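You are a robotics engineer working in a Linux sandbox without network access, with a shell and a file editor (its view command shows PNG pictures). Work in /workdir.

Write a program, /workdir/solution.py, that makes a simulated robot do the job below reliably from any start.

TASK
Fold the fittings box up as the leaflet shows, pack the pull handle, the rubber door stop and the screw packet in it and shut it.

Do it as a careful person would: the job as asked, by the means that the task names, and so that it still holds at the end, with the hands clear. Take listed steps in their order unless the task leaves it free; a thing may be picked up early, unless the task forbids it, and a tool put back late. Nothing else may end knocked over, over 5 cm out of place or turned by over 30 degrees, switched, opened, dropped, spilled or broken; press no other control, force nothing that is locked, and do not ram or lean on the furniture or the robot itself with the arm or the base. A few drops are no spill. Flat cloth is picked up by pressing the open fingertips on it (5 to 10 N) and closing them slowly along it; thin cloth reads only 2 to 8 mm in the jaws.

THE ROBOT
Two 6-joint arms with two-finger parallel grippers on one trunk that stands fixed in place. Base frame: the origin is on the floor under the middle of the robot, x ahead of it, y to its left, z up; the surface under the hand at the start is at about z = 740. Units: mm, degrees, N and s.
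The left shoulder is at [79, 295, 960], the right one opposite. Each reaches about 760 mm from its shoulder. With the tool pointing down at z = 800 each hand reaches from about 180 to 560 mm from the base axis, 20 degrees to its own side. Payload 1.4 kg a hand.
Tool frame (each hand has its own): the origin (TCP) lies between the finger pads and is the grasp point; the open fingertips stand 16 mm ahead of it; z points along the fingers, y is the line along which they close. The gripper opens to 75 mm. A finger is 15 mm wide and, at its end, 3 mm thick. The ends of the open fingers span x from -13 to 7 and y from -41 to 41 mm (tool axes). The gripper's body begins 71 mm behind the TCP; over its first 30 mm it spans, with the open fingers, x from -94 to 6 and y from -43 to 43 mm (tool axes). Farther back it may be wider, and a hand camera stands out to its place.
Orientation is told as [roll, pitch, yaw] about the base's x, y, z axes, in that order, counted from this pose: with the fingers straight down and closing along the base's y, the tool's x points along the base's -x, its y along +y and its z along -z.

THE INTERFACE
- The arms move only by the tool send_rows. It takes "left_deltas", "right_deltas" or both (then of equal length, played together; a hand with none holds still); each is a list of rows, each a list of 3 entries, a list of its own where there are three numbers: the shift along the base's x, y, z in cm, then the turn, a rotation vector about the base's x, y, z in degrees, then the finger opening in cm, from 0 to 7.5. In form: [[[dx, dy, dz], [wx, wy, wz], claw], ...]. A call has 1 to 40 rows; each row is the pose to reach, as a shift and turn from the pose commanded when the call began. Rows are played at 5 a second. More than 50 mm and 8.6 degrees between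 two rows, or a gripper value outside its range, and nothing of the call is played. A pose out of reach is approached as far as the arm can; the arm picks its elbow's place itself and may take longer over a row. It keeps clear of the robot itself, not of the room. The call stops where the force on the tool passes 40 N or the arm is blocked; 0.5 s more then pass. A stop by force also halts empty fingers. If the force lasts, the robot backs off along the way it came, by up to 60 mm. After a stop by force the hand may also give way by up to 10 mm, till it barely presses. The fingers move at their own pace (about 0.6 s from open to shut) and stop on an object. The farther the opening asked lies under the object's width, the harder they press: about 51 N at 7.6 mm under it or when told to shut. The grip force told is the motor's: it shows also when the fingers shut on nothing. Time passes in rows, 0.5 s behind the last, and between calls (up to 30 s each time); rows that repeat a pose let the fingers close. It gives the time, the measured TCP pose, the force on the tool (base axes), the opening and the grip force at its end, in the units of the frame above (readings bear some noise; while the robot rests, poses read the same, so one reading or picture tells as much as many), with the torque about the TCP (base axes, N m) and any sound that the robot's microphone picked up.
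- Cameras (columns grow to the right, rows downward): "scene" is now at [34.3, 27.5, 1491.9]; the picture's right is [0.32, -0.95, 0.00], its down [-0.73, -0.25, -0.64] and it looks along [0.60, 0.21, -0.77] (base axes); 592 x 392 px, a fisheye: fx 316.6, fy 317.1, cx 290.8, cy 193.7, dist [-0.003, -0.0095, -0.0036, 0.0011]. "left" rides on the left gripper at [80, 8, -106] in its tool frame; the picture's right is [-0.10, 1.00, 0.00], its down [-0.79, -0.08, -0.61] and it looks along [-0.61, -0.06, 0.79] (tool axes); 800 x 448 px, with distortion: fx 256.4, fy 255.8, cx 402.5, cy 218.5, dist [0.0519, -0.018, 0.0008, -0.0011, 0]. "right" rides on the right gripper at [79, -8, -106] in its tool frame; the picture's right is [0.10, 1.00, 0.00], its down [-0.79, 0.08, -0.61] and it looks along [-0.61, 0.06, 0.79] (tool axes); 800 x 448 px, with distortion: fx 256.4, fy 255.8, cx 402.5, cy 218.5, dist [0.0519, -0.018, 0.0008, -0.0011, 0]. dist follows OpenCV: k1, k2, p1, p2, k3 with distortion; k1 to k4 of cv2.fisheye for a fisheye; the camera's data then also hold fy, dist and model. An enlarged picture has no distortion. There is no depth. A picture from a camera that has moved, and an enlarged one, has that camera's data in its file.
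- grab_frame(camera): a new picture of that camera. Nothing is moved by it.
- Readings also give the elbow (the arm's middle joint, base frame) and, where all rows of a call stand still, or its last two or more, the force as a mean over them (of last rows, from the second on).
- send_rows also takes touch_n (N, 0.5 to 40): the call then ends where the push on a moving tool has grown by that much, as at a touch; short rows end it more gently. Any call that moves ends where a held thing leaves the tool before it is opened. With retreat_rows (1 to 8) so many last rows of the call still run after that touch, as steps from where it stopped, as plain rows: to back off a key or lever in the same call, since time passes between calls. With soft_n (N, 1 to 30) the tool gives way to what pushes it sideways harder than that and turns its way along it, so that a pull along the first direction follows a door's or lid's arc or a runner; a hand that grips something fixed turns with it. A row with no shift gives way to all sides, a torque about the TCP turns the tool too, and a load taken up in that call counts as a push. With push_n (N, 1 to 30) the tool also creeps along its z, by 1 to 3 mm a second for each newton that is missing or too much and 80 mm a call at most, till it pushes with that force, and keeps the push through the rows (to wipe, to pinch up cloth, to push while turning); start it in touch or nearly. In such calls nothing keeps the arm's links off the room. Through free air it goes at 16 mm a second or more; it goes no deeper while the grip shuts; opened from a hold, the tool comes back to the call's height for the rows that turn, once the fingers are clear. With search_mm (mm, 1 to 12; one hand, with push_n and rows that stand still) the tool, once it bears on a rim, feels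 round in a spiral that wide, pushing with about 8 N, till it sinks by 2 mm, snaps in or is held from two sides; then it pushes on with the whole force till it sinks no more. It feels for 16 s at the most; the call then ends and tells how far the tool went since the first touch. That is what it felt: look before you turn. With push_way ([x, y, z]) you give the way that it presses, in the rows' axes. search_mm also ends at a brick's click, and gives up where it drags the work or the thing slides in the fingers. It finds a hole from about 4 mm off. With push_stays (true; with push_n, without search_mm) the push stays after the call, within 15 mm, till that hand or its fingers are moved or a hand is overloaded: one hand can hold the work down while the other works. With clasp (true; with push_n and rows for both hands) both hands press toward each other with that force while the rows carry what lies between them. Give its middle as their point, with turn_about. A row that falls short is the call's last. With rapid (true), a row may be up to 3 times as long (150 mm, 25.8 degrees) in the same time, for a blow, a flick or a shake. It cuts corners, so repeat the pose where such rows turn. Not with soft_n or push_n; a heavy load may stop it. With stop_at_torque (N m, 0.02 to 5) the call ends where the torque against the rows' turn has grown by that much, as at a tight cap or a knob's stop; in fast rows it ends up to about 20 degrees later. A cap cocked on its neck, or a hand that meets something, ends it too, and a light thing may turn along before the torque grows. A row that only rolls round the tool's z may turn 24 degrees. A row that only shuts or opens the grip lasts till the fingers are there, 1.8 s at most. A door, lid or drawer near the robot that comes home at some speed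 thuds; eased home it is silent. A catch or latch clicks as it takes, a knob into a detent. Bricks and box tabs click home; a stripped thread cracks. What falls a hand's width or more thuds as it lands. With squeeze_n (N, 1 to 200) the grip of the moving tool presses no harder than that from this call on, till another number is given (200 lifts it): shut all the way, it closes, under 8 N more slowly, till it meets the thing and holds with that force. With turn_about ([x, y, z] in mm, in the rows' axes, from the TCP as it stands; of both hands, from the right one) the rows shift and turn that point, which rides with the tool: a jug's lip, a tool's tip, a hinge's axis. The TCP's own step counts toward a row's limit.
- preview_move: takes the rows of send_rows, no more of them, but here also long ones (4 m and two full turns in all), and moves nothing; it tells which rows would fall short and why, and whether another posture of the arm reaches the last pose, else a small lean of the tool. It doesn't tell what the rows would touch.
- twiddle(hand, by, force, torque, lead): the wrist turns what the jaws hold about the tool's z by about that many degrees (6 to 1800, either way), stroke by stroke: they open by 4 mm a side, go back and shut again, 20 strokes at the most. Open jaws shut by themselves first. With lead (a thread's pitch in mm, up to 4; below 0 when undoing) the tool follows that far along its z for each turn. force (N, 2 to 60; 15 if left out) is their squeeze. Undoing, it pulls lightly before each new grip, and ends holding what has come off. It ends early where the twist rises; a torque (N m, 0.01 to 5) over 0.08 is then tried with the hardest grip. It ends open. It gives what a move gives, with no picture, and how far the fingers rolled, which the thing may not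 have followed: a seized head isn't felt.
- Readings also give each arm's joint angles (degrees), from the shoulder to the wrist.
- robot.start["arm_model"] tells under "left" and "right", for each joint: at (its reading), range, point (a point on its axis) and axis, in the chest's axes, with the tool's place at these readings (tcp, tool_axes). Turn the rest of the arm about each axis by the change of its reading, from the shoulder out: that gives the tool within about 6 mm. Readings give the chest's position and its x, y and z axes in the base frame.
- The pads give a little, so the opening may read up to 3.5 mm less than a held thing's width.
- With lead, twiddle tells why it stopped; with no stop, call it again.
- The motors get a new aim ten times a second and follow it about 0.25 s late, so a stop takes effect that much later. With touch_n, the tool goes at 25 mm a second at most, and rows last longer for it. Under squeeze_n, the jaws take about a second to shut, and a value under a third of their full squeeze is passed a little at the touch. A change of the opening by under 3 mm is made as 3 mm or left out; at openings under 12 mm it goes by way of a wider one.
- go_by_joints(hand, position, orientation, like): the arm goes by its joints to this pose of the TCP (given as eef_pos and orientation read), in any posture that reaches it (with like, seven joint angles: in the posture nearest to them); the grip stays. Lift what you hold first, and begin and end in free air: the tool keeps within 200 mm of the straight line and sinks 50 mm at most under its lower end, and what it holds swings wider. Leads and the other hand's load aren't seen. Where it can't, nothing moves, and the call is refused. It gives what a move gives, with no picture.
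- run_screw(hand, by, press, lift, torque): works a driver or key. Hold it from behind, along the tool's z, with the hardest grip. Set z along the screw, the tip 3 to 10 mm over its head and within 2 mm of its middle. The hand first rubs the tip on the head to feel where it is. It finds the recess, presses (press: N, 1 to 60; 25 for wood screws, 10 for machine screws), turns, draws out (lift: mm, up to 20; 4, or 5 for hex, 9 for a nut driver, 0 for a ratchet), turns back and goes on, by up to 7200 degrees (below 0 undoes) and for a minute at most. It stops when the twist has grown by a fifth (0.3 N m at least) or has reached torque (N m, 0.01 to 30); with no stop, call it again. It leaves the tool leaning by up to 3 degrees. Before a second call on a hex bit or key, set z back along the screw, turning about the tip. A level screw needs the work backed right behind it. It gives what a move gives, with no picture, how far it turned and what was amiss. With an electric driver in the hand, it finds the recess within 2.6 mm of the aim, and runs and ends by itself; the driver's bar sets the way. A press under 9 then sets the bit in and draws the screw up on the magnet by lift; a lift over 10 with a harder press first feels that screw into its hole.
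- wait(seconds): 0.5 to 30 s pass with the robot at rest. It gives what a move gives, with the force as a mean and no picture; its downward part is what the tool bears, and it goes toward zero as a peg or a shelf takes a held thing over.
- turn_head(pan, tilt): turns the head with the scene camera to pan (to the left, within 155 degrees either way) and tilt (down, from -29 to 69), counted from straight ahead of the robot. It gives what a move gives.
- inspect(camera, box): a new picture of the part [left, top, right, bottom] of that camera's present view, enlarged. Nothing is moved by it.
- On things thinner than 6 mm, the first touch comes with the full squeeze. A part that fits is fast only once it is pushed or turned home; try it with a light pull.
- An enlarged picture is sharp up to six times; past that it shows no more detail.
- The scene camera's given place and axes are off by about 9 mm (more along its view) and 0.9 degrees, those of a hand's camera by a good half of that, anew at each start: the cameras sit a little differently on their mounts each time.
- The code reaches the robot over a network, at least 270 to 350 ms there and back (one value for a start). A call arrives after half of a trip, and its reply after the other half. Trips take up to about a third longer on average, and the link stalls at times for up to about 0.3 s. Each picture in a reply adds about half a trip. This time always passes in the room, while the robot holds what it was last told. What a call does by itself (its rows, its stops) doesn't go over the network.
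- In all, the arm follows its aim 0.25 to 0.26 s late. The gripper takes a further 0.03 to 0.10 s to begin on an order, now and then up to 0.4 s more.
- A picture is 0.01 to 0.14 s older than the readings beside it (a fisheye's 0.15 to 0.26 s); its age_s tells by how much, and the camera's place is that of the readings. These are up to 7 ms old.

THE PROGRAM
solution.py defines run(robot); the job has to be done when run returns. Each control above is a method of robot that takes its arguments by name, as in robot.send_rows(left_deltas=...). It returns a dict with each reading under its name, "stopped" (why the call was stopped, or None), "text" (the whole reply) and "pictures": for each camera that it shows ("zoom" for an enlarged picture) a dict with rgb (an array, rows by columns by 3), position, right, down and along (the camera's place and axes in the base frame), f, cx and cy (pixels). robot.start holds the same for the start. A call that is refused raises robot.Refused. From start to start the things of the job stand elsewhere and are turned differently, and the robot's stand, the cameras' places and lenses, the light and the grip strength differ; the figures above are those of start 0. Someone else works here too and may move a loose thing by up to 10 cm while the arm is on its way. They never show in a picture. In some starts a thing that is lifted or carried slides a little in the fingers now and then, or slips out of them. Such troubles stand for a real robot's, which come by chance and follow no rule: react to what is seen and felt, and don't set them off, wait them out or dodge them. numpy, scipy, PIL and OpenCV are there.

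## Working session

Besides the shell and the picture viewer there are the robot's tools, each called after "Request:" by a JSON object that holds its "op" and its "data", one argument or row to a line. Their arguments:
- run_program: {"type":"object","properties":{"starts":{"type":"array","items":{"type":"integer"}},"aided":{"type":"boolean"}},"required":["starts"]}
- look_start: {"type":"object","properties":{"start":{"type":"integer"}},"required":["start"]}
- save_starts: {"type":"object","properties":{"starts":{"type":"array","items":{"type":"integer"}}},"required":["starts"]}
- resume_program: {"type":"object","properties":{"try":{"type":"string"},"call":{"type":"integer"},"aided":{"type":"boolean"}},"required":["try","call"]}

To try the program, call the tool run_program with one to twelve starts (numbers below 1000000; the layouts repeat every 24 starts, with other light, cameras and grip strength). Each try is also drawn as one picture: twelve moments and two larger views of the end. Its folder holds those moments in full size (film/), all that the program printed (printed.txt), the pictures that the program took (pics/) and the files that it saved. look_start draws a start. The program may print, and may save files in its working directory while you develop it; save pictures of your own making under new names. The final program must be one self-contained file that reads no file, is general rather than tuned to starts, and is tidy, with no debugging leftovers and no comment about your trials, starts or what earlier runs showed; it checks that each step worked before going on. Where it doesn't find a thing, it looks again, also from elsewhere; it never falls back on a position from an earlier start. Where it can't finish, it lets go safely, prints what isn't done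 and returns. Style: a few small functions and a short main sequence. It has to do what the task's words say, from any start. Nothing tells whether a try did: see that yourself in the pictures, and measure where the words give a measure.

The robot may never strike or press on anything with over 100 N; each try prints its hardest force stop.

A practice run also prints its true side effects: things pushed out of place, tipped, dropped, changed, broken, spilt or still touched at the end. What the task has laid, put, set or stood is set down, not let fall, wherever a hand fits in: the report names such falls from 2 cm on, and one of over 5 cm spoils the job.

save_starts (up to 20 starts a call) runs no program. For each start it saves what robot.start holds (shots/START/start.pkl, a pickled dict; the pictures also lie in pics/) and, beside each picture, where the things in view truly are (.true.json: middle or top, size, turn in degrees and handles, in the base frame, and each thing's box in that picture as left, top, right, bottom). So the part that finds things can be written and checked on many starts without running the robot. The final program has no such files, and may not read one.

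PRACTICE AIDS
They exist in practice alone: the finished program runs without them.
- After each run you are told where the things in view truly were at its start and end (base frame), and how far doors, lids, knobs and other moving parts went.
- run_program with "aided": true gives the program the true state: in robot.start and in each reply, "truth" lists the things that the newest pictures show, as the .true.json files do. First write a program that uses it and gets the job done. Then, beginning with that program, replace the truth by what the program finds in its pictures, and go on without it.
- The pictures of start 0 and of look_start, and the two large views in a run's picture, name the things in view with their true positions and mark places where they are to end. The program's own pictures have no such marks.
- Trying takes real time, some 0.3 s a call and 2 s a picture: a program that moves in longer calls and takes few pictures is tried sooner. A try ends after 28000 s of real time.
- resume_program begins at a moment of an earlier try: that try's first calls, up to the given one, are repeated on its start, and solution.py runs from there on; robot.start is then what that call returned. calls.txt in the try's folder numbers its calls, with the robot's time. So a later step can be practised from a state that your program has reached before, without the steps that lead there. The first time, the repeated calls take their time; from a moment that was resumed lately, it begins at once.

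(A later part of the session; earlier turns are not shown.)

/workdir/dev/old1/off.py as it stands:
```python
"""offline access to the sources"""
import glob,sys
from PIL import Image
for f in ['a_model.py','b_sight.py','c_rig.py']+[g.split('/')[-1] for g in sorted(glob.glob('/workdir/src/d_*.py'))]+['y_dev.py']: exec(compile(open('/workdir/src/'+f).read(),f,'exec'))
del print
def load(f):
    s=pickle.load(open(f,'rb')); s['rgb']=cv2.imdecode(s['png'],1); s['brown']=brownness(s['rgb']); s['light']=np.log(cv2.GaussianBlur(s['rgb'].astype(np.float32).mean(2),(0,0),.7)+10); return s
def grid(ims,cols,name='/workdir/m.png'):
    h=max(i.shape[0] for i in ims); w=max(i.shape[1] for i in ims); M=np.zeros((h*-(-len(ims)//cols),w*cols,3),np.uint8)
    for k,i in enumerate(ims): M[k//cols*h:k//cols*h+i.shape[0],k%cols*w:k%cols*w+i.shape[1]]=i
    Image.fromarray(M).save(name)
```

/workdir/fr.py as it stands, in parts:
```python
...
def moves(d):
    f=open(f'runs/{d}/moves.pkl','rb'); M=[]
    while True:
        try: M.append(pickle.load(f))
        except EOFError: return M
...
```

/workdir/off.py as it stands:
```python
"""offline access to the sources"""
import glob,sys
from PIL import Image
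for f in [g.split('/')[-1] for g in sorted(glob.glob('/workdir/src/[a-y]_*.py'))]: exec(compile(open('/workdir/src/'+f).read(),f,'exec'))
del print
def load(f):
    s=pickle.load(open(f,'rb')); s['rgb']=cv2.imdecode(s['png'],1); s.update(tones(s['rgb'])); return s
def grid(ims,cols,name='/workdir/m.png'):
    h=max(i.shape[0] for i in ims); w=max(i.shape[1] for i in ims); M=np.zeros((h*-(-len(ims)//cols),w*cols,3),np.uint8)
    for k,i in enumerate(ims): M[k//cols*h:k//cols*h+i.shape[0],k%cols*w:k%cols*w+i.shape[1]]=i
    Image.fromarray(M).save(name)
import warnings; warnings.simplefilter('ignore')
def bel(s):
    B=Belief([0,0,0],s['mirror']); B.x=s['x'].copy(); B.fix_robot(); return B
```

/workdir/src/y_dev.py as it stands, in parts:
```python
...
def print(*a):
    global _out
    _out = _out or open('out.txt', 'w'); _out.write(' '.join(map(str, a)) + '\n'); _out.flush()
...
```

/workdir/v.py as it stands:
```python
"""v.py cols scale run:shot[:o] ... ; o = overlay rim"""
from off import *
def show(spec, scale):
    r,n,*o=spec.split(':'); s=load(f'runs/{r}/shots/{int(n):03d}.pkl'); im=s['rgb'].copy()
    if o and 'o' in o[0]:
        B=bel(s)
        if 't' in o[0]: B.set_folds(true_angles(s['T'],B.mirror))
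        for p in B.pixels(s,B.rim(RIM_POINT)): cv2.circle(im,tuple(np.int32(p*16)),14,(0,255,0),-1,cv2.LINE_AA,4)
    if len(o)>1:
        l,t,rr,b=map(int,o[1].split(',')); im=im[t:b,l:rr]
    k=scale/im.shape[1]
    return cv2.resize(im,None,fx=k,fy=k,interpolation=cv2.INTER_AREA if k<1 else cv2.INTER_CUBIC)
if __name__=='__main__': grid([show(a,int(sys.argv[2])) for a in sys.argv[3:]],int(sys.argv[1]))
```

```bash
cd /workdir; cat src/e_things.py src/g_shut.py src/x_main.py src/y_dev.py src/z_run.py; cat last.sh seg.sh
```

```text
# ---------------------------------------------------------------- the things to be packed

Grip = namedtuple("Grip", "cost hand point frame pitch width name place")
PACKING_PITCH = 12
SEEN = 0.5
# The hand's body, camera and fingers: their places from the fingertips in tool axes, and the room they want.
HAND = np.array([[-90, 0, -90, 60], [90, 0, -125, 60], [0, -45, -35, 12], [0, 45, -35, 12]])
BLANK_ROOM = whole((105, -185), (155, -135), (155, 135), (142, 250), (88, 314))
WORK_ROOM = whole((55, -230), (55, -190), (105, -190), (135, -140), (600, -140), (600, 315), (45, 315), (45, 350))


class Table:
    """A plan of the table: how far each spot is from what lies or stands there, and from the room the box needs."""

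    def __init__(self, rig):
        belief, self.step = rig.belief, 4
        rgb, self.places = belief.plan(rig.shoot("scene"), (420, 0), 640, self.step, 0)
        on_the_way = [(self.places.reshape(-1, 3) - (x, y, 0)) @ turn(yaw * Z) * (1, belief.mirror, 1)
                      for x, y, yaw in np.linspace(belief.get("place"), work_place(belief), 8)]
        covered = [within(BLANK_ROOM, points) for points in on_the_way] + [within(WORK_ROOM, on_the_way[-1])]
        covered = np.reshape(covered, (-1, *rgb.shape[:2]))
        off_box = self.step * distance_from(covered[0])
        self.free = bare_table(rgb, (off_box > 15) & (off_box < 50) & (self.places[..., 0] > 230)) | (off_box < 25)
        self.apart = self.step * distance_from(covered.any(0))

    def read(self, field, points):
        return sample(field, (np.asarray(points)[:, :2] - self.places[0, 0, :2])[:, ::-1] / self.step)

    def room(self, name, place):
        """How far each spot is from anything but this thing."""
        own = np.linalg.norm(self.places[..., :2] - place[:2], axis=2) < THINGS[name].size[0] / 2 + 28
        return self.step * distance_from(~(self.free | own))

    def trust(self, name, place):
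        """1 if table or box lies round most of a thing that is seen at this place, down to a half if none does."""
        ring = rings((1, 0)) * (*np.add(THINGS[name].size, 56) / 2, 0) @ turn(place[2] * Z).T + place
        return min(1, 0.5 + 0.8 * self.read(self.free.astype(float), ring).mean())

    def in_the_way(self, name, place):
        length, width = THINGS[name].size
        ends = place + np.outer((-0.5, 0, 0.5), turn(place[2] * Z) @ X * (length - width))
        return self.read(self.apart, ends).min() < width / 2 + 6

    def spare_spot(self, grip):
        """A free spot beside the box's room, where the same hand takes the thing easily."""
        hand, (length, width) = grip.hand, THINGS[grip.name].size
        apart = cv2.erode(self.apart, np.ones(((length - width) // self.step + 1, 1))) - width / 2
        reach = np.linalg.norm((self.places - shoulder(hand))[..., :2], axis=2)
        cost = (20 * np.maximum(0, 18 - apart) + 5 * np.maximum(0, abs(reach - 365) - 125)
                + 5 * np.maximum(0, abs(self.places[..., 1] - 290 * SIDE[hand]) - 130)
                + 5 * np.maximum(0, 280 + 2 * grip.pitch - self.places[..., 0])
                + 0.1 * np.linalg.norm(self.places[..., :2] - (400, 280 * SIDE[hand]), axis=2)
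                - np.interp(self.room(grip.name, grip.place) - length / 2, (-60, 10, 80), (-300, 0, 40)))
        return self.places.reshape(-1, 3)[cost.argmin()]


def find_things(rig, table, missed):
    """Where the things lie, and at which heading; the hands' cameras look for what the head does not see."""
    found = {name: (0,) for name in THINGS}
    for camera, side in (("scene", 1), ("scene", -1), *SIDE.items()):
        if camera == "scene":
            shot = rig.shoot(camera, (490, 270 * side), 340)
        elif min(found.values())[0] < SEEN:
            rig.move({camera: [within_reach(rig, camera, np.array([420, 250 * side, TABLE + 250]), gap=75)]}, hold=1)
            shot = rig.shoot(camera)
            hands_aside(rig)
        else:
            break
        spots = np.array(list(product(range(230, 800, 100), side * np.arange(50, 560, 100), [TABLE])))
        for name in THINGS:
            for score, *place in rig.belief.search_thing(shot, name, spots):
                misses = sum(np.hypot(*(miss - place)[:2]) < 25 for miss in missed)
                found[name] = max(found[name], (score * table.trust(name, place) * 0.9**misses, *place))
    if min(found.values())[0] < SEEN:
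        raise Failed(f"the {min(found, key=found.get)} was not found")
    return {name: np.array(best[1:]) for name, best in found.items()}


def plan_grip(table, name, place):
    """The most nearly upright and square grip that the arm reaches, with the hand clear of other things."""
    hand, room, grips = "left" if place[1] > 0 else "right", table.room(name, place), []
    for (across, width), side, skew, pitch, roll in product(THINGS[name].grips.items(), (0, 180), (0, -10, 10, -20, 20),
                                                            (PACKING_PITCH, 0, 20, 28, 36, 43, 50), (0, -10, 10, -20, 20, -28, 28)):
        head, slant = place[2] + across + side + skew, abs(np.sin(np.radians(roll)))
        if width * slant > 8 or width + abs(skew) / 2 > 65:
            continue
        ahead = -turn(head * Z) @ X
        frame = turn(roll * ahead) @ attitude(head, pitch * ahead)
        point = np.array([*place[:2], TABLE + 2 + (width / 2 + 15) * slant])
        point += 6 * frame[:, 2] * (1, 1, 0) - ahead * max(0, pitch - 40)
        q = joint_angles(hand, point - frame @ TIP, frame)
        beyond = np.maximum(0, [24 - q[2], abs(q[3]) - 82, abs(q[4]) - 82, abs(q[5]) - 105, abs(head % 360 - 180) - 130])
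        beyond = beyond.sum() + abs(allowed(hand, q) - q).sum()
        crowding = np.maximum(0, 1 - table.read(room, point + HAND[:, :3] @ frame.T) / HAND[:, 3]).sum()
        cost = abs(pitch - PACKING_PITCH) + 2 * abs(roll) + 1.5 * abs(skew) + width / 2 + abs(q[5]) / 20
        grips.append(Grip(cost + 30 * beyond + 15 * crowding, hand, point, frame, pitch, width + abs(skew) / 2, name, place))
    return min(grips, key=lambda grip: grip.cost)


def holds(rig, hand):
    return rig.gap(hand) > 5


def pick_up(rig, table, name, place):
    """Takes a thing, if the hand's camera still sees it there from close by; gives the grip, or None."""
    grip = plan_grip(table, name, place)
    hand, ahead = grip.hand, grip.frame[:, 2]
    hover = within_reach(rig, hand, grip.point - 55 * ahead + 25 * Z, grip.frame, 75)
    rig.move({hand: [above_shoulder(rig, hand), hover]}, hold=1)
    score, shift = rig.belief.check_thing(rig.shoot(hand), name, place)
    if score < SEEN:
        return None
    near, down = (rig.base_key(grip.point + shift - back * ahead, grip.frame, min(75, grip.width + 30)) for back in (35, 0))
    rig.move({hand: [near, down]}, 18, hold=1)
    rig.move({hand: [key(gap=0)]}, hold=7, squeeze_n=15)
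    rig.move({hand: [key(hover[AT], hover[HEAD], hover[LEAN])]}, 20)
    return grip if holds(rig, hand) else None


def set_down(rig, grip, height, point, frame):
    """Carries a thing at this height to over a point, lowers it there and lets go."""
    hand, start = grip.hand, rig.belief.to_base(rig.where(grip.hand))
    lifted, over = (within_reach(rig, hand, np.array([*at[:2], TABLE + height]), pose)
                    for at, pose in ((start, grip.frame), (point, frame)))
    near = within_reach(rig, hand, point + 55 * Z, frame)
    rig.move({hand: [lifted, over, near]}, 30)
    if holds(rig, hand):
        rig.move({hand: [within_reach(rig, hand, point, frame)]}, 16, hold=2)
        rig.move({hand: [key(gap=min(75, rig.gap(hand) + 16))]}, hold=2)
    rig.move({hand: [near, over, lifted] if height > 150 else [near, over]}, 30)


def move_aside(rig, table, grip):
    set_down(rig, grip, 85, table.spare_spot(grip) + Z, attitude(180, (min(grip.pitch, 10 + grip.pitch / 2), 0)))


def packed(rig, name, place):
    """If a thing lies in the box, clear of where the flap and the wings come down."""
    length, width = THINGS[name].size
    ends = rig.belief.to_box(place + np.outer((-0.5, 0.5), turn(place[2] * Z) @ X * (length - width)))
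    return rig.angle("front") > 80 and (abs(ends[:, :2] - (0, 10)) + width / 2 < (86, 64)).all()


def picked_up(rig, wanted):
    """Picks up the wanted things that are not in the box, one after the other, till a new look shows none."""
    missed = []
    for _ in range(9):
        hands_aside(rig)
        look(rig)
        table = Table(rig)
        things = [(name, place) for name, place in find_things(rig, table, missed).items()
                  if not packed(rig, name, place) and wanted(table, name, place)]
        if not things:
            return
        grip = pick_up(rig, table, *things[0])
        if grip:
            yield table, grip
        else:
            missed.append(things[0][1])
    raise Failed(f"the {things[0][0]} could not be brought to its place")


def clear_table(rig):
    """Moves things that lie in the box's room, or far off, to within easy reach beside it."""
    for table, grip in picked_up(rig, lambda table, *thing: table.in_the_way(*thing) or plan_grip(table, *thing).pitch > 20):
        move_aside(rig, table, grip)


def place_box(rig):
    for _ in range(5):
        if out_of_place(rig.belief) < 1:
            return
        slide_box(rig)
    raise Failed("the box could not be drawn into reach")


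def pack(rig):
    """Lays the things in the box; the hand on the lid's side carries them over the standing lid."""
    for table, grip in picked_up(rig, lambda *_: True):
        if grip.pitch > 20:
            move_aside(rig, table, grip)
        else:
            frame = turn(rig.belief.get("place")[2] * Z) @ attitude(180, ((grip.pitch + 3 * PACKING_PITCH) / 4, 0))
            point = rig.belief.to_base((*THINGS[grip.name].place, CARD + 1))
            set_down(rig, grip, 225 if grip.hand == rig.hands()[1] else 95, point, frame)


# ---------------------------------------------------------------- shutting

SHUT = [{"back": 90, "lid": lid, "flap": 180 - lid} for lid in range(76, 97, 2)]
OPEN = [{"back": back, "lid": lid, "flap": 60} for back in range(20, 91, 5) for lid in range(10, 81, 5)]


def cupped(back, lid, down=0, ahead=0):
    """One finger on the lid at these folds, and the other where it will prop the back wall."""
    at, frame = on_panel("lid", [-10, 186, -2], {"back": back, "lid": lid})
    lean = np.degrees(np.arccos(np.clip((79 - at[1]) / 72, 0.6, 1)))
    return key(at, 180, (0, -lean), 72, outer_pad(180, -Y, 72), down * frame[:, 2] - ahead * Y)


def on_flap(lid, flap, push):
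    at, frame = on_panel("flap", [-10, 298, -3], {"back": 90, "lid": lid, "flap": flap})
    return key(at, 180, (0, 45), 0, 0, push * frame[:, 2])


def bring_lid_over(rig):
    front, back = rig.hands()
    rig.move({front: [key((0, -75, 115), 92, (0, 48), 60, 0), key((0, -75, 63))],
              back: [key((-10, 345, 150), 180, (0, -30), 72, outer_pad(180, -Y, 72)), key((-10, 300, 70), lean=(0, -53))]})
    rig.move({front: [key((0, -75, 53)), key(force=-14 * Z)]}, 12)
    stages = (25, 20), (40, 25, 0.5), (55, 28, 1), (70, 32, 1), (85, 38, 1), (90, 48, 1), (90, 57, 0.5, 1)
    rig.move({back: [cupped(*stage) for stage in stages]}, 18)
    peek(rig, front)


def tuck_flap(rig):
    """Bends the flap in with a fingertip while the other hand lowers the lid; tells if it went into the box."""
    front, back = rig.hands()
    rig.move({front: [key((0, -78, 57)), key((0, -125, 65)), key((-10, -125, 135), 180, (0, 45), 0), on_flap(48, 55, 0)]}, 25)
    for lid, flap, push in ((60, 55, 0), (63, 70, 1), (66, 85, 2), (68, 102, 3), (74, 102, 3), (77, 100, 3)):
        rig.move({front: [on_flap(lid, flap, push)], back: [cupped(90, lid, 0, 1 + push)]}, 12)
        peek(rig, front)
    rig.move({back: [cupped(90, 82, 3, 3)]}, 12, hold=1)
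    peek(rig, front)
    tucked = rig.where(front)[1] > -70 and rig.where(back)[2] < 64
    rig.move({front: [key((-10, -90, 64))], back: [cupped(90, 84, 4, 1)]}, 12)
    return tucked


def shut(rig):
    front, back = rig.hands()
    bring_lid_over(rig)
    if tuck_flap(rig):
        rig.move({back: [cupped(90, 91, 9, 1)]}, 12, hold=2)
        peek(rig, front)
    rig.move({back: [cupped(90, 70), cupped(80, 40), cupped(45, 25), cupped(25, 20), key((-10, 300, 70))]}, 25)
    for hand in SIDE:
        make_way(rig, hand)
    look(rig, SHUT + OPEN)
    if rig.angle("lid") < 86:
        raise Failed("the lid is not shut")


# ---------------------------------------------------------------- the job

STEPS = [clear_table, place_box, fold_sides, fold_back_ears, fold_front_ears, fold_front, fold_wings, fold_flap,
         raise_back, pack, shut]


def let_go(rig):
    for hand in SIDE:
        if rig.where(hand)[2] < 80:
            make_way(rig, hand)


def attempt(rig, step, tries=3):
    """Does a step; when it fails, looks at the box, draws it back to its place and does what is left of the step."""
    for done in range(tries):
        try:
            if done and step in STEPS[2:]:
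                hands_aside(rig)
                look(rig)
                place_box(rig)
            return step(rig)
        except Failed:
            if done == tries - 1:
                raise
        finally:
            let_go(rig)


def run(robot):
    rig = Rig(robot)
    try:
        for step in [calibrate] + STEPS:
            attempt(rig, step)
    except (Failed, robot.Refused) as trouble:
        print(f"Not done from '{step.__name__}' on: {trouble}")
    hands_aside(rig)
# ---- development hooks
import sys, os, pickle, time, builtins, json
np.set_printoptions(suppress=True, precision=1, linewidth=220)
_out = None
def print(*a):
    global _out
    _out = _out or open('out.txt', 'w'); _out.write(' '.join(map(str, a)) + '\n'); _out.flush()
def startno(): return int(os.getcwd().split('start')[-1].split('_')[0])
class Tap:
    def __init__(s, robot, n=0): s._r = robot; s.n = n; s.start = robot.start; s.Refused = robot.Refused; s.T = {}; s.fresh = {}
    def __getattr__(s, name):
        def call(**kw):
            r = getattr(s._r, name)(**kw); s.n += 1
            if name in ('grab_frame', 'inspect') and r.get('truth'):
                s.fresh = {t['name']: t for t in r['truth']}; s.T.update(s.fresh)
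            if name in ('send_rows', 'go_by_joints'):
                extra = [l for l in r['text'].split('\n') if not l.startswith(('t:', 'left_', 'right_', 'chest', 'head', 'truth', 'stops so far')) and 'joints allow' not in l]
                if extra or r['stopped']: print('NOTE', s.n, [e[:260] for e in extra])
            return r
        return call
def true_name(n, mirror):
    n = n.replace('far', 'right' if mirror > 0 else 'left').replace('near', 'left' if mirror > 0 else 'right').replace('wing', 'lid wing')
    return 'fittings box ' + {'front': 'front wall', 'top': 'wall top', 'inner': 'inner wall', 'back': 'back wall', 'flap': 'lid flap'}.get(n, n)
def short(n): return ''.join(w[0] for w in n.split()) if ' ' in n else n
def true_place(T, mirror):
    b = T['fittings box']; yaw = (b['yaw'] + 90) % 180 - 90
    return np.array([*b['centre'][:2], yaw])
def true_angles(T, mirror): return {n: T[true_name(n, mirror)]['now'] for n in CREASES if true_name(n, mirror) in T}
_allowed = allowed; _warn = [0]
def allowed(hand, q):
    c = _allowed(hand, q); s = RIG and RIG[0]
    if s and sys._getframe(1).f_code.co_name == 'move' and abs(c - q).max() > .5 and _warn[0] != s.robot.n: _warn[0] = s.robot.n; print('CLIP', s.robot.n + 1, hand, q)
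    return c
_S = np.array([[0, 0, 7, 3, 4], [0, -12, -5, -43, 19], [0, -96, 15, -72, 10], [0, -88, -54, -89, 14], [0, -11, 13, -81, 16], [0, -18, -19, -89, 8], [0, -38, -3, -127, 6], [0, 85, -2, -117, 9], [0, 32, 4, -119, 2], [1, 2, -8, -25, 39], [1, 30, -3, -4, 28], [1, -65, -11, 1, 29], [2, -2, 7, 0, 65], [2, -1, 2, -60, 33], [2, 0, 0, -130, 35]], float)
def clearance(qs):
    C = []
    for h, sg in SIDE.items():
        q = qs[h]; p, a, R = chain(h, q); f = _S[:, 0].astype(int)
        Rs = np.array([R, turn(q[0] * Z) @ turn(sum(q[1:4]) * Y), turn(q[0] * Z) @ turn(sum(q[1:3]) * Y)])
        C.append(p[[-1, 4, 3]][f] + np.einsum('kij,kj->ki', Rs[f], _S[:, 1:4] * [1, sg, 1]))
    return (np.linalg.norm(C[0][:, None] - C[1], axis=2) - _S[:, 4][:, None] - _S[:, 4]).min()
_play = Rig.play
def play(s, rows, options):
    c = min(clearance({**s.command, **r}) for r in rows)
    if c < 25: print('CLOSE', s.robot.n + 1, round(c))
    return _play(s, rows, options)
Rig.play = play
_move = Rig.move
def move(s, ways, *a, **kw):
    r = _move(s, ways, *a, **kw)
    for h in ways:
        k = s.last[h]; F = np.array(s.reply[h + '_force']) @ s.belief.frame()[1]
        pickle.dump((s.robot.n, h, s.aim[h], s.command[h], read_joints(s.reply, h), s.ways[h], k, r), open('moves.pkl', 'ab'))
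        if VERBOSE[0]: print(f"{s.robot.n} {h[0]} at={k[AT].round()} o={k[3:6].round()+0} d={(s.where(h) - k[AT]).round()+0} f={k[FORCE].round()+0} F={0-F.round()} g={s.gap(h):.0f}".replace('. ', ' ').replace('.]', ']').replace('  ', ' ').replace('  ', ' ').replace('[ ', '').replace('[', '').replace(']', ''))
    return r
Rig.move = move; VERBOSE = [1]
_shoot = Rig.shoot
def shoot(s, name, *a, **kw):
    shot = _shoot(s, name, *a, **kw); os.makedirs('shots', exist_ok=True)
    pickle.dump({**{k: v for k, v in shot.items() if k not in ('brown', 'rgb', 'slope', 'fluting')}, 'png': cv2.imencode('.png', shot['rgb'])[1], 'T': s.robot.fresh, 'n': s.robot.n, 'x': s.belief.x.copy(), 'mirror': s.belief.mirror, 'args': a}, open(f'shots/{s.robot.n:03d}.pkl', 'wb'))
    return shot
Rig.shoot = shoot
TOLD = {}
def tell(rig, tag=''):
    T = rig.robot.fresh; m = rig.belief.mirror
    N = {short(n): a for n, a in true_angles(T, m).items()}
    if 'fittings box' in T: N.update(zip(('x', 'y', 'yaw', 'tilt'), [*true_place(T, m), T['fittings box']['tilt']]))
    N = {n: a for n, a in N.items() if abs(a - TOLD.get(n, 0)) > 1.6}; TOLD.update(N)
    print('   T', rig.robot.n, ' '.join(f'{n}={a:.0f}' for n, a in N.items()), tag)
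def peek(rig, cam):
    if PEEK[0]: rig.shoot(cam); tell(rig)
PEEK = [0]
_look = look
def look(rig, *choices):
    B = rig.belief; names = [n for c in choices for n in c[0]]
    try: _look(rig, *choices)
    except Failed as e:
        print('LOOKFAIL', e)
        raise
    pickle.dump((rig.robot.n, choices), open('looks.pkl', 'ab'))
    T = rig.robot.fresh; A = true_angles(T, B.mirror)
    tag = '| saw ' + ' '.join(f'{short(n)}={rig.angle(n):.0f}' + (f'({A[n]:.0f})' if abs(A.get(n, rig.angle(n)) - rig.angle(n)) > 3 else '') for n in names) + f' fit {SHARE[-1]:.2f}'
    tell(rig, tag + (f" err {B.get('place') - true_place(T, B.mirror)}" if 'fittings box' in T else f" at {B.get('place')}"))
    if ADOPT:
        B.set_folds({n: A[n] for n in names if n in A})
        if 'front' in names and A.get('front', 0) > 84 and A.get('top', 0) + A.get('inner', 99) > 165: B.set_folds(LOCKED)
_update = Belief.update; SHARE = []
def update(s, *a): SHARE.append(_update(s, *a)); return SHARE[-1]
Belief.update = update
_search = Belief.search_thing; _check = Belief.check_thing; RIG = []; SCORES = {}
def search_thing(s, shot, name, spots):
    r = _search(s, shot, name, spots); SCORES.setdefault(name, []).extend(r); return r
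def check_thing(s, shot, name, place):
    r = _check(s, shot, name, place)
    if RIG: print('   near', name[:6], f'{r[0]:.2f}', r[1].round()); pickle.dump((RIG[0].robot.n, name, place), open('checks.pkl', 'ab'))
    return r
Belief.search_thing = search_thing; Belief.check_thing = check_thing
_find = find_things; FOUND = {}
def find_things(rig, *a):
    SCORES.clear(); f = _find(rig, *a); T = rig.robot.T; o = []
    for n, p in f.items():
        if np.linalg.norm(p[:2] - FOUND.get(n, 0)) > 4:
            M = np.array(SCORES[n]); d = np.linalg.norm(M[:, 1:3] - p[:2], axis=1)
            o.append(f"{n[:4]} {p.round().astype(int).tolist()} {M[d < 9, 0].max():.2f}/{M[d > 70, 0].max():.2f}" + (f" e{np.linalg.norm(p[:2] - T[n]['centre'][:2]):.0f}" if n in T else ''))
        FOUND[n] = p[:2]
    print('   found', rig.robot.n, *o)
    return f
_pick = pick_up
def pick_up(rig, table, name, place):
    g = _pick(rig, table, name, place)
    print('PICK', rig.robot.n, name, g and f'cost {g.cost:.0f} pitch {g.pitch} gap {rig.gap(g.hand):.0f}'); return g
def save(rig, tag):
    d = {k: v for k, v in rig.__dict__.items() if k not in ('robot', 'reply', 'belief')}
    pickle.dump((d, rig.belief.__dict__, rig.robot.n), open(f'ck_{tag}.pkl', 'wb')); print('CHECKPOINT', tag, rig.robot.n, f"t={rig.reply['t']:.0f}")
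def restore(robot, folder, tag):
    d, b, n = pickle.load(open(f'/workdir/runs/{folder}/ck_{tag}.pkl', 'rb'))
    rig = Rig(Tap(robot, n)); rig.__dict__.update(d); rig.belief = Belief([0, 0, 0], 1); rig.belief.__dict__.update(b)
    return rig
class Failed(Exception):
    def __init__(s, m): super().__init__(m); print('FAILED', RIG and RIG[0].robot.n, m, np.round(SHARE[-8:], 2).tolist() if 'agree' in m else '')
def run(robot):
    steps = [calibrate] + STEPS; names = [f.__name__ for f in steps]
    if FROM is None: rig = Rig(Tap(robot))
    else: rig = restore(robot, *FROM); steps = steps[names.index(FROM[1]) + 1:]
    RIG[:] = [rig]
    for f in steps:
        VERBOSE[0] = 1; PEEK[0] = PEEKS == 'all' or f.__name__ in PEEKS.split()
        try: attempt(rig, f, TRIES)
        except Failed as e: print('GAVE UP', e); break
        if f is calibrate: print('shares', np.round(SHARE, 2).tolist(), rig.belief.get('place') - true_place(rig.robot.T, 1) if rig.robot.T else '')
        save(rig, f.__name__)
        if f.__name__ == TO: return
    hands_aside(rig)
#!/bin/sh
# [MAX=chars] [FROM=step] last.sh [regex] [width] [run]
cd /workdir; date +%T; n=${3:-$(ls runs | tail -1 | cut -c1-3)}; for d in runs/${n}*; do echo "== $d"; (grep -hE "^(NOTE|FAILED|CLOSE)" $d/out.txt | sed -n "0,/xxxx/p" >/dev/null; sed -n "/${FROM:-.}/,\$p" $d/out.txt; tail -2 $d/printed.txt) | grep -v -e nanvar -e RuntimeWarn | cut -c1-${2:-200} | grep -E "${1:-^[^0-9]}" | sed -E 's/ err \[.*//; s/ fit (0\.[789].|1.00)//; s/CHECKPOINT/@/; s/=//g; s/^ *T [0-9]+ +\| saw *$//; s/^ *T //' | grep . | tr -s ' ' | tr '\n' ';' | head -c ${MAX:-2600}; echo; done
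#!/bin/sh
# seg.sh run from to
awk -v a=$2 -v b=$3 '{n=($1=="T"||$1=="NOTE"||$1=="CLIP"||$1=="CLOSE")?$2:$1} n+0>=a&&n+0<=b' /workdir/runs/$1/out.txt | sed -E 's/ err \[.*//; s/ f=0 0 0//' | cut -c1-130; echo
```

```bash
cd /workdir; ls dev dev/old1; grep -n "def " dev/old1/*fold* | head -40; ./seg.sh 055_start1 157 260
```

```text
dev:
base.py
cal.pkl
cal.py
d_fold_051.py
dims.py
e1.py
e2.py
e3.py
e4.py
e5.py
e9_shut_ok.py
fitk.py
fr.py
mov.py
old1
pnp.py
rect.py
reg.py
tips.py

dev/old1:
a_model.py
b_sight.py
c_rig.py
d_fold.py
dry.py
e13.py
e9.py
mk.sh
off.py
y_dev.py
z_run.py
5:def on_panel(name, flat, angles):
11:def hold(rig, hand, at, lean, press=22):
18:def withdraw(rig, hand, *further):
24:def outer_pad(head, way, gap):
28:def rolled(head, lean, way, angle):
33:def start_fold(rig, hand, edge, way, depth, head, lean, roll=47):
50:def bend(rig, hand, name, edge, poses, force, head, lean, wedge=2):
68:def sweep(name, first, last):
72:def fold_ear(rig, hand, name, head, lean):
87:def between(names, *stages):
95:def roll_over(rig, hand):
112:def pinch_ear(rig, hand, name, width):
122:def lift_lid(rig, hand):
136:def lid_path(stages):
145:def raise_back(rig, hand):
157 l at=0 335 115 o=180 0 0 d=-1 0 0 F=-1 0 2 g=0
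158 l at=-20 55 13 o=180 0 -42 d=-4 0 0 F=1 0 -2 g=0
159 l at=-20 55 3 o=180 0 -42 d=-7 2 -4 f=0 0 -22 F=4 -2 -24 g=0
   T 160  | saw  fit 0.93
161 r at=-25 -121 13 o=180 0 2 d=-2 1 -2 F=1 1 -2 g=65
162 r at=-25 -121 3 o=180 0 2 d=-3 4 -2 f=0 4 -23 F=-1 1 -29 g=54
163 r at=-25 -125 3 o=180 0 -24 d=-2 0 -1 f=0 2 -18 F=3 5 -20 g=50
164 r at=-25 -125 3 o=180 0 -38 d=-2 -2 -1 f=0 1 -15 F=3 3 -16 g=44
165 r at=-25 -121 48 o=180 0 0 d=0 0 0 F=-4 -2 2 g=66
166 r at=-20 -188 2 o=180 0 35 d=0 0 0 F=0 -1 -1 g=69
167 r at=-20 -67 88 o=180 0 0 d=1 -5 3 f=0 1 -1 F=3 4 -2 g=70
168 r at=-20 -67 88 o=180 0 0 d=1 5 2 f=0 3 -1 F=-1 1 -4 g=69
   T 169 front=86 top=10 inner=28 ffe=88 nfe=88 y=-88 
170 r at=-20 -163 110 o=180 0 0 d=2 -4 1 F=0 -1 3 g=69
171 r at=0 -205 115 o=180 0 0 d=-2 -1 -1 F=5 0 1 g=69
   T 172 front=42 top=1 inner=15 ffe=75 nfe=77 | saw front=36(42) top=21(1) inner=9(15) fit 0.88
173 r at=-18 -154 103 o=180 0 31 d=2 -2 -1 F=-1 -1 -2 g=46
174 r at=-18 -112 32 o=180 0 31 d=-1 0 1 F=0 1 -1 g=46
175 r at=-18 -112 32 o=180 0 31 d=-2 -1 -2 F=1 0 -2 g=16
   T 176  
177 r at=-18 -115 33 o=180 0 -48 d=-2 6 9 F=4 1 -6 g=4
   T 178 front=48 top=71 inner=20 
179 r at=-18 -110 35 o=180 0 -5 d=-1 -1 1 F=-5 -1 1 g=3
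NOTE 180 ["right hand out of reach, approached as far as the arm can: row 1 (row 1: the arm can't take that pose from this posture
181 r at=-18 -103 112 o=180 0 -5 d=-2 -10 -77 F=0 0 0 g=36
182 r at=0 -205 115 o=180 0 0 d=-1 0 -1 F=3 0 2 g=36
   T 183 front=42 top=38 inner=12 | saw front=48(42) top=28(38) inner=12 fit 0.94
184 r at=-10 -133 62 o=180 0 0 d=-1 0 0 F=1 0 -2 g=62
185 r at=-10 -43 37 o=180 0 0 d=2 11 17 f=0 -1 -2 F=1 -2 -11 g=62
   T 186 front=92 top=58 inner=31 fs=84 ffe=115 ns=84 nfe=114 
187 r at=-10 -62 32 o=180 0 0 d=2 7 16 f=0 0 -2 F=5 3 -12 g=47
188 r at=-10 -71 13 o=180 0 0 d=3 13 35 F=0 -3 -14 g=36
   T 189 top=62 inner=38 fs=88 ns=88 
190 r at=-10 -71 13 o=180 0 0 d=1 1 32 F=0 1 -21 g=8
191 r at=-10 -71 13 o=180 0 -10 d=2 0 31 f=0 0 -6 F=2 2 -22 g=9
192 r at=-10 -71 13 o=180 0 0 d=-1 11 -1 F=-4 -4 3 g=36
193 r at=-10 -71 13 o=180 0 0 d=-2 -1 -2 F=-1 -2 1 g=8
194 r at=-10 -71 13 o=180 0 -10 d=-2 -3 -4 f=0 0 -6 F=4 6 -6 g=13
195 r at=-10 -71 13 o=180 0 0 d=-2 11 -1 F=-4 -5 0 g=37
196 r at=-10 -71 13 o=180 0 0 d=-3 -2 -2 F=-4 -5 1 g=8
197 r at=-10 -71 13 o=180 0 -10 d=-3 -3 -4 f=0 0 -6 F=3 6 -6 g=13
198 r at=-10 -71 13 o=180 0 0 d=-2 11 -2 F=-3 -5 4 g=36
199 r at=0 -205 115 o=180 0 0 d=-1 -4 -1 F=0 1 4 g=36
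   T 200 front=51 top=36 inner=70 fs=79 ns=79 nfe=79 x=399 | saw front=48(51) top=77(36) inner=33(70) fit 0.67
201 l at=0 335 115 o=179 0 0 d=1 -1 -1 F=1 0 4 g=0
202 l at=-137 558 250 o=179 0 0 d=1 3 0 F=2 3 2 g=0
202 r at=-153 -382 250 o=179 0 0 d=-1 1 -2 F=3 -3 4 g=36
   T 203 ffe=79 | saw  fit 0.84
204 l at=-20 55 13 o=180 0 -42 d=-6 1 -1 F=1 0 -2 g=0
205 l at=-20 55 3 o=180 0 -42 d=-6 3 -5 f=0 0 -22 F=4 -3 -26 g=0
   T 206  | saw  fit 0.77
CLIP 207 right [36.4 53.7 66.8 89.  35.  46.6]
CLOSE 207 19
NOTE 207 ['the right forearm leant on something, up to 15 N']
207 r at=-18 -51 97 o=180 0 -45 d=25 13 -11 F=8 8 -2 g=44
CLIP 208 right [38.8 65.9 53.2 97.3 36.7 48.8]
CLOSE 208 19
NOTE 208 ['the right forearm leant on something, up to 15 N', 'stopped in row 4 (left hand): the force on the tool passed its limi
CLOSE 209 -22
NOTE 209 ['the left forearm leant on something, up to 10 N']
209 l at=-20 55 3 o=180 0 -42 d=-5 12 -5 f=0 0 -22 F=-5 2 -19 g=0
209 r at=-18 -109 38 o=180 0 -45 d=10 52 39 F=1 1 1 g=44
CLOSE 210 13
NOTE 210 ['the right forearm leant on something, up to 11 N']
NOTE 211 ['the right forearm leant on something, up to 11 N']
211 r at=-3 -54 71 o=178 4 -42 d=-4 -6 7 F=0 0 -2 g=0
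   T 212 x=401 y=-80 
NOTE 213 ['the right forearm leant on something, up to 10 N']
213 r at=-18 -115 33 o=180 0 -48 d=0 -4 12 F=6 3 -4 g=0
   T 214 front=30 top=38 inner=77 fs=81 ffe=70 nfe=77 
215 r at=-18 -110 35 o=180 0 -5 d=0 -2 2 F=-4 -2 0 g=0
216 r at=-18 -103 112 o=180 0 -5 d=0 0 -1 F=1 1 4 g=36
217 r at=0 -205 115 o=180 0 0 d=0 0 0 F=5 0 1 g=36
   T 218 front=51 top=36 inner=64 fs=77 | saw front=48(51) top=70(36) inner=30(64) fit 0.73
219 r at=-10 -95 61 o=180 0 0 d=-4 1 -1 F=-1 1 -1 g=62
220 r at=-10 -43 37 o=180 0 0 d=-3 -3 14 f=0 -1 -2 F=0 0 -13 g=62
   T 221 front=92 fs=88 ffe=130 ns=87 nfe=128 
222 r at=-10 -62 32 o=180 0 0 d=-2 -5 19 f=0 0 -2 F=5 6 -13 g=45
223 r at=-10 -71 13 o=180 0 0 d=-2 8 37 F=-1 -2 -16 g=34
   T 224 top=39 inner=61 
225 r at=-10 -71 13 o=180 0 0 d=0 2 41 F=4 1 -25 g=0
226 r at=-10 -71 13 o=180 0 -10 d=0 4 40 f=0 0 -6 F=2 0 -26 g=0
227 r at=-10 -71 13 o=180 0 0 d=0 2 40 F=-3 -1 -17 g=36
228 r at=-10 -71 13 o=180 0 0 d=-2 -39 3 F=-1 5 -5 g=0
229 r at=-10 -71 13 o=180 0 -10 d=-4 0 -9 f=0 0 -6 F=4 3 -2 g=0
230 r at=-10 -71 13 o=180 0 0 d=-1 -1 1 F=-4 -3 1 g=36
231 r at=-10 -71 13 o=180 0 0 d=1 0 0 F=2 1 -2 g=0
232 r at=-10 -71 13 o=180 0 -10 d=0 2 -9 f=0 0 -6 F=4 2 -3 g=0
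233 r at=-10 -71 13 o=180 0 0 d=0 -1 0 F=-5 -2 1 g=36
234 r at=0 -205 115 o=180 0 0 d=0 1 -1 F=0 0 3 g=36
237 l at=-25 61 90 o=180 0 -42 d=1 1 3 F=-1 2 3 g=0
238 l at=-138 552 250 o=179 0 0 d=-2 3 -1 F=2 3 2 g=0
238 r at=-157 -388 250 o=179 0 0 d=-2 -2 0 F=2 -3 2 g=36
```

```bash
cd /workdir; sed -n 85,112p dev/old1/d_fold.py; for s in 3 5 18; do echo "== $s"; grep -E "^   T|NOTE|FAILED" runs/055_start$s/out.txt | awk -v s=$s '{n=$2} n+0>=(s==3?166:s==5?157:181)' | head -12 | cut -c1-150; done
```

```text
def between(names, *stages):
    steps = [np.linspace(a, b, 4)[:3] for a, b in zip(stages, stages[1:])] + [stages[-1:]]
    return [dict(zip(names, angles)) for angles in np.concatenate(steps)]


FRONT, LID = ("front", "top", "inner"), ("back", "lid")


def roll_over(rig, hand):
    """Carries the inner wall over the ears with one finger and squeezes it home against the other."""
    now = [rig.belief.angles()[name] for name in FRONT]
    path = [on_panel("inner", [-10, -166, 0], angles) for angles in between(FRONT, np.subtract(now, (15, 0, 0)), (80, *now[1:]), (88, 65, 60))]
    path = [key(at, force=2 * frame[:, 2]) for at, frame in path]
    rig.move({hand: [key(path[0][AT] + 40 * Z, 180, (0, 0), 62, 31), key(path[0][AT])]})
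    rig.move({hand: path}, 14); truth(rig, hand)
    rig.move({hand: [key((-10, -76 + k * 3.5, 36 - k), gap=62 - 7 * k, pad=0, force=-2 * Z) for k in range(1, 5)]}, 14)
    rig.move({hand: [key((-10, -62, 11), force=-2 * Z), key((-10, -71, 13))]}, 14); truth(rig, hand)
    for _ in range(3):
        rig.move({hand: [key(gap=0)]}, hold=3, squeeze_n=200); truth(rig, hand)
        rig.move({hand: [key(lean=(0, -10), force=-6 * Z)]}, 12, hold=3, squeeze_n=14); text = rig.reply["text"]; truth(rig, hand)
        rig.move({hand: [key(gap=36), key(lean=(0, 0))]}, 12)
        if "click" in text: break
    withdraw(rig, hand)


def pinch_ear(rig, hand, name, width):
== 3
   T 169  | saw  fit 0.72 err [ 3.9  0.6 -0.1]
   T 178 front=87 top=8 inner=25 ffe=89 nfe=88 
   T 181 front=44 top=1 inner=15 ffe=76 nfe=76 | saw front=40(44) top=14(1) inner=6(15) fit 0.76 err [ 3.2  0.8 -0.9]
   T 185 front=46 y=82 
   T 187 front=48 top=79 inner=13 
   T 191 front=44 top=42 inner=10 | saw front=48(44) top=35(42) inner=15(10) fit 0.76 err [ 3.3 -0.  -0.7]
   T 194 front=93 top=59 inner=25 fs=82 ffe=124 ns=82 nfe=122 
   T 197 front=92 top=66 inner=28 fs=87 ns=87 
FAILED 212 the box did not stay where it was pinned 
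   T 213 top=52 inner=15 nfe=76 | saw  fit 0.72 err [ 3.8 -0.2 -0.5]
   T 216 front=52 fs=75 ns=76 | saw  fit 0.66 err [ 3.9 -0.1 -0.5]
   T 220 top=50 inner=10 ffe=76 
== 5
   T 160  | saw  fit 0.75 err [12.  -0.4  1. ]
   T 169 front=88 top=9 inner=27 ffe=90 nfe=91 
   T 172 front=44 top=1 inner=15 ffe=77 nfe=74 | saw front=40(44) top=14(1) inner=6(15) fit 0.64 err [11.2 -0.7  0.8]
   T 176 front=47 top=9 inner=6 
   T 178 top=71 inner=19 
   T 182 front=43 top=37 inner=11 | saw front=44 top=35 inner=15(11) fit 0.64 err [11.3 -0.8  0.9]
   T 185 front=93 top=55 inner=30 fs=82 ffe=116 ns=82 nfe=122 
   T 188 front=91 top=63 fs=86 ffe=115 ns=86 
FAILED 203 the box is not to be seen in the shape it should have 
FAILED 206 the box is not to be seen in the shape it should have 
== 18
   T 184  | saw  fit 0.91 err [-10.5  -1.1  -0.2]
   T 193 front=86 top=9 inner=26 ffe=88 nfe=88 
   T 196 front=42 top=1 inner=14 ffe=78 nfe=76 | saw front=44 top=7(1) inner=3(14) fit 0.88 err [-10.4  -0.7  -0.1]
   T 200 front=44 
   T 202 top=81 
   T 206 front=41 top=43 inner=10 | saw front=44 top=35(43) inner=15(10) fit 0.84 err [-10.3  -0.5  -0. ]
   T 209 front=90 top=69 inner=26 fs=87 ffe=114 ns=87 nfe=120 
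   T 212 top=71 inner=30 fs=90 ns=92 y=92 
   T 223 front=52 top=25 inner=71 fs=78 ns=76 nfe=76 x=411 y=90 | saw front=48(52) top=70(25) inner=30(71) fit 0.70 err [-10.2  -0.7  -0.2]
FAILED 223 the front wall's tabs are not in their slots 
   T 226 ffe=78 | saw  fit 0.83 err [-10.5  -2.   -0.1]
   T 229  | saw  fit 0.79 err [-10.6  -2.   -0.1]
```

```bash
cd /workdir; python3 v.py 2 600 055_start1:183:o 055_start1:186:n:200,100,620,400 055_start1:189:n:200,100,620,400 055_start1:178:n:200,100,620,400; ls runs | tail -5
```

```text
054_start5
055_start1
055_start18
055_start3
055_start5
```

View /workdir/m.png

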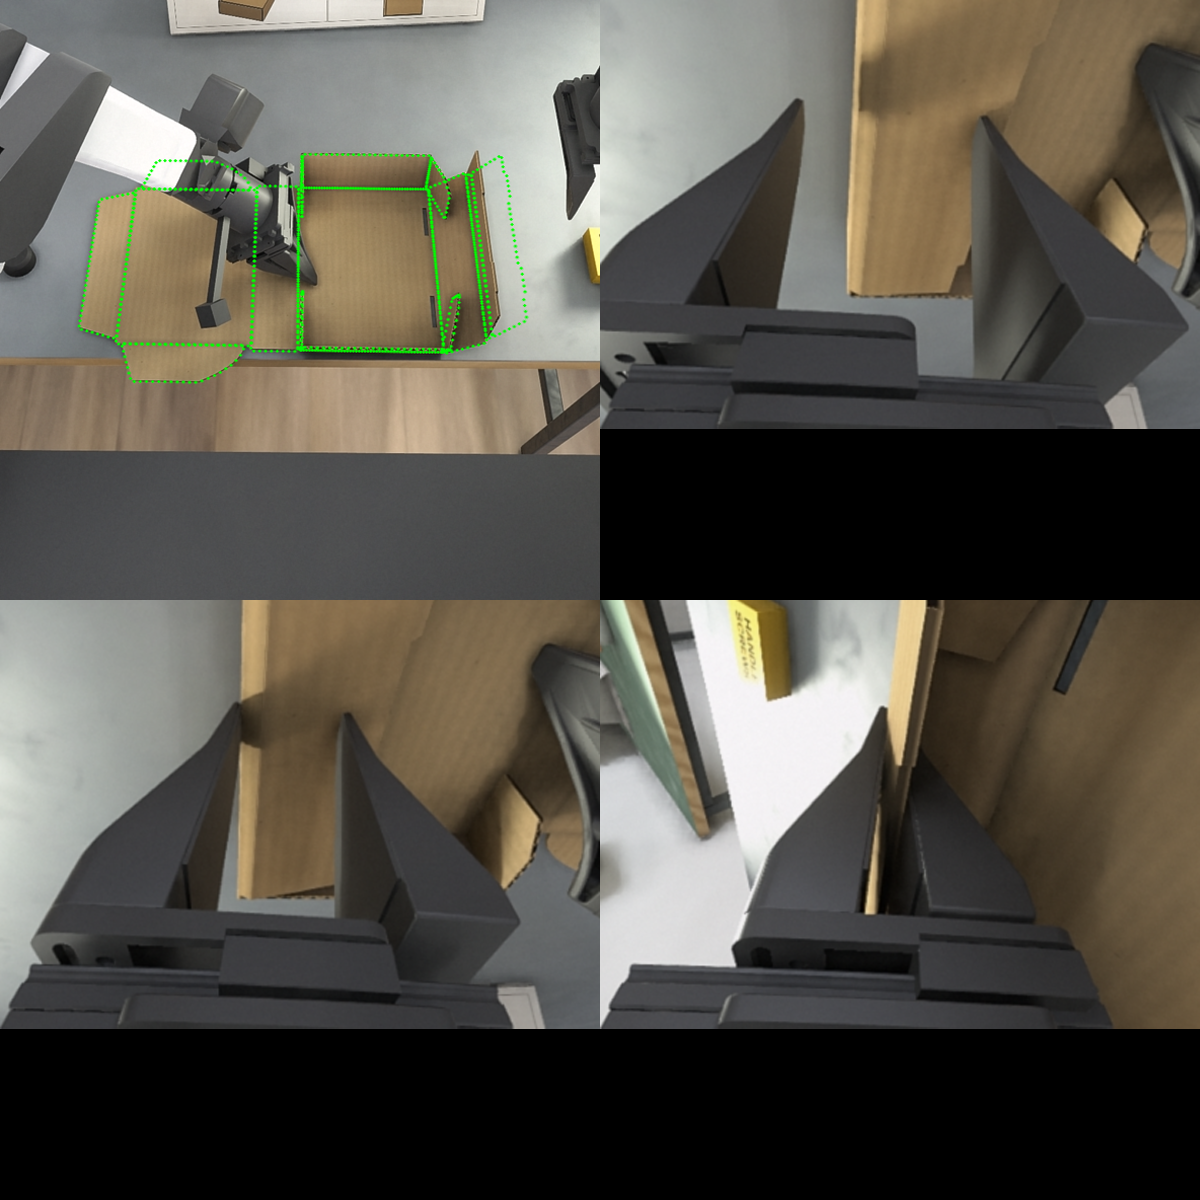

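```bash
cd /workdir; grep -h "NOTE" runs/055_start*/out.txt | cut -c1-330 | grep -v "forearm leant" | head -20; cat > /tmp/mq.py <<'E'
import pickle,sys,numpy as np
np.set_printoptions(suppress=True,precision=1,linewidth=200)
f=open(f'/workdir/runs/{sys.argv[1]}/moves.pkl','rb')
while True:
    try: n,h,aim,cmd,q,ways,k,r=pickle.load(f)
    except EOFError: break
    if int(sys.argv[2])<=n<=int(sys.argv[3]): print(n,h,'cmd',cmd,'q',q)
E
cp /tmp/mq.py mq.py; python3 mq.py 055_start1 174 182; grep -E "^ *(177|179|180|181)\b" runs/055_start1/calls.txt | cut -c1-300
```

```text
NOTE 180 ["right hand out of reach, approached as far as the arm can: row 1 (row 1: the arm can't take that pose from this posture; short by 0.0 mm and 3.0 degrees)"]
NOTE 32 ['stopped in row 7 (left hand): the arm was blocked (hand on something outside); the commanded pose is now the measured one']
NOTE 33 ['stopped in row 10 (left hand): the arm was blocked (hand on something outside); the commanded pose is now the measured one']
NOTE 44 ['stopped in row 7 (left hand): the arm was blocked (hand on something outside); the commanded pose is now the measured one']
NOTE 45 ['stopped in row 10 (left hand): the force on the tool passed its limit at 40 N (the readings are from after the stop); the commanded pose is now the measured one']
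NOTE 65 ['stopped in row 7 (left hand): the force on the tool passed its limit at 40 N (the readings are from after the stop); the commanded pose is now the measured one']
NOTE 71 ['stopped in row 2 (left hand): the force on the tool passed its limit at 46 N (the readings are from after the stop); the commanded pose is now the measured one']
NOTE 35 ['stopped in row 18 (left hand): the held thing left the tool; the commanded pose is now the measured one']
174 right cmd [  1.7  38.3 110.   33.2 -30.9   4.8] q [  1.2  36.9 109.1  34.8 -30.1   3.6]
175 right cmd [  1.7  38.3 110.   33.2 -28.7   4.8] q [  1.3  37.  109.5  34.2 -29.5   4.1]
177 right cmd [33.3 63.8 71.1 79.1 41.3 47.2] q [33.3 61.  71.5 79.2 38.9 45.9]
179 right cmd [ 17.4  34.8 102.2  43.3   4.9  19.5] q [ 18.   36.8 101.1  45.2   6.5  20.8]
181 right cmd [ 18.   36.8 101.2  45.4   6.6  20.9] q [ 18.   36.8 101.2  45.4   6.6  20.9]
182 right cmd [ 0.5 28.2 93.1 59.6  0.2  2.8] q [ 1.  28.2 94.7 58.2  1.1  4.1]
177 453.9 s send_rows
179 457.3 s send_rows
180 459.1 s send_rows
181 460.1 s go_by_joints
```

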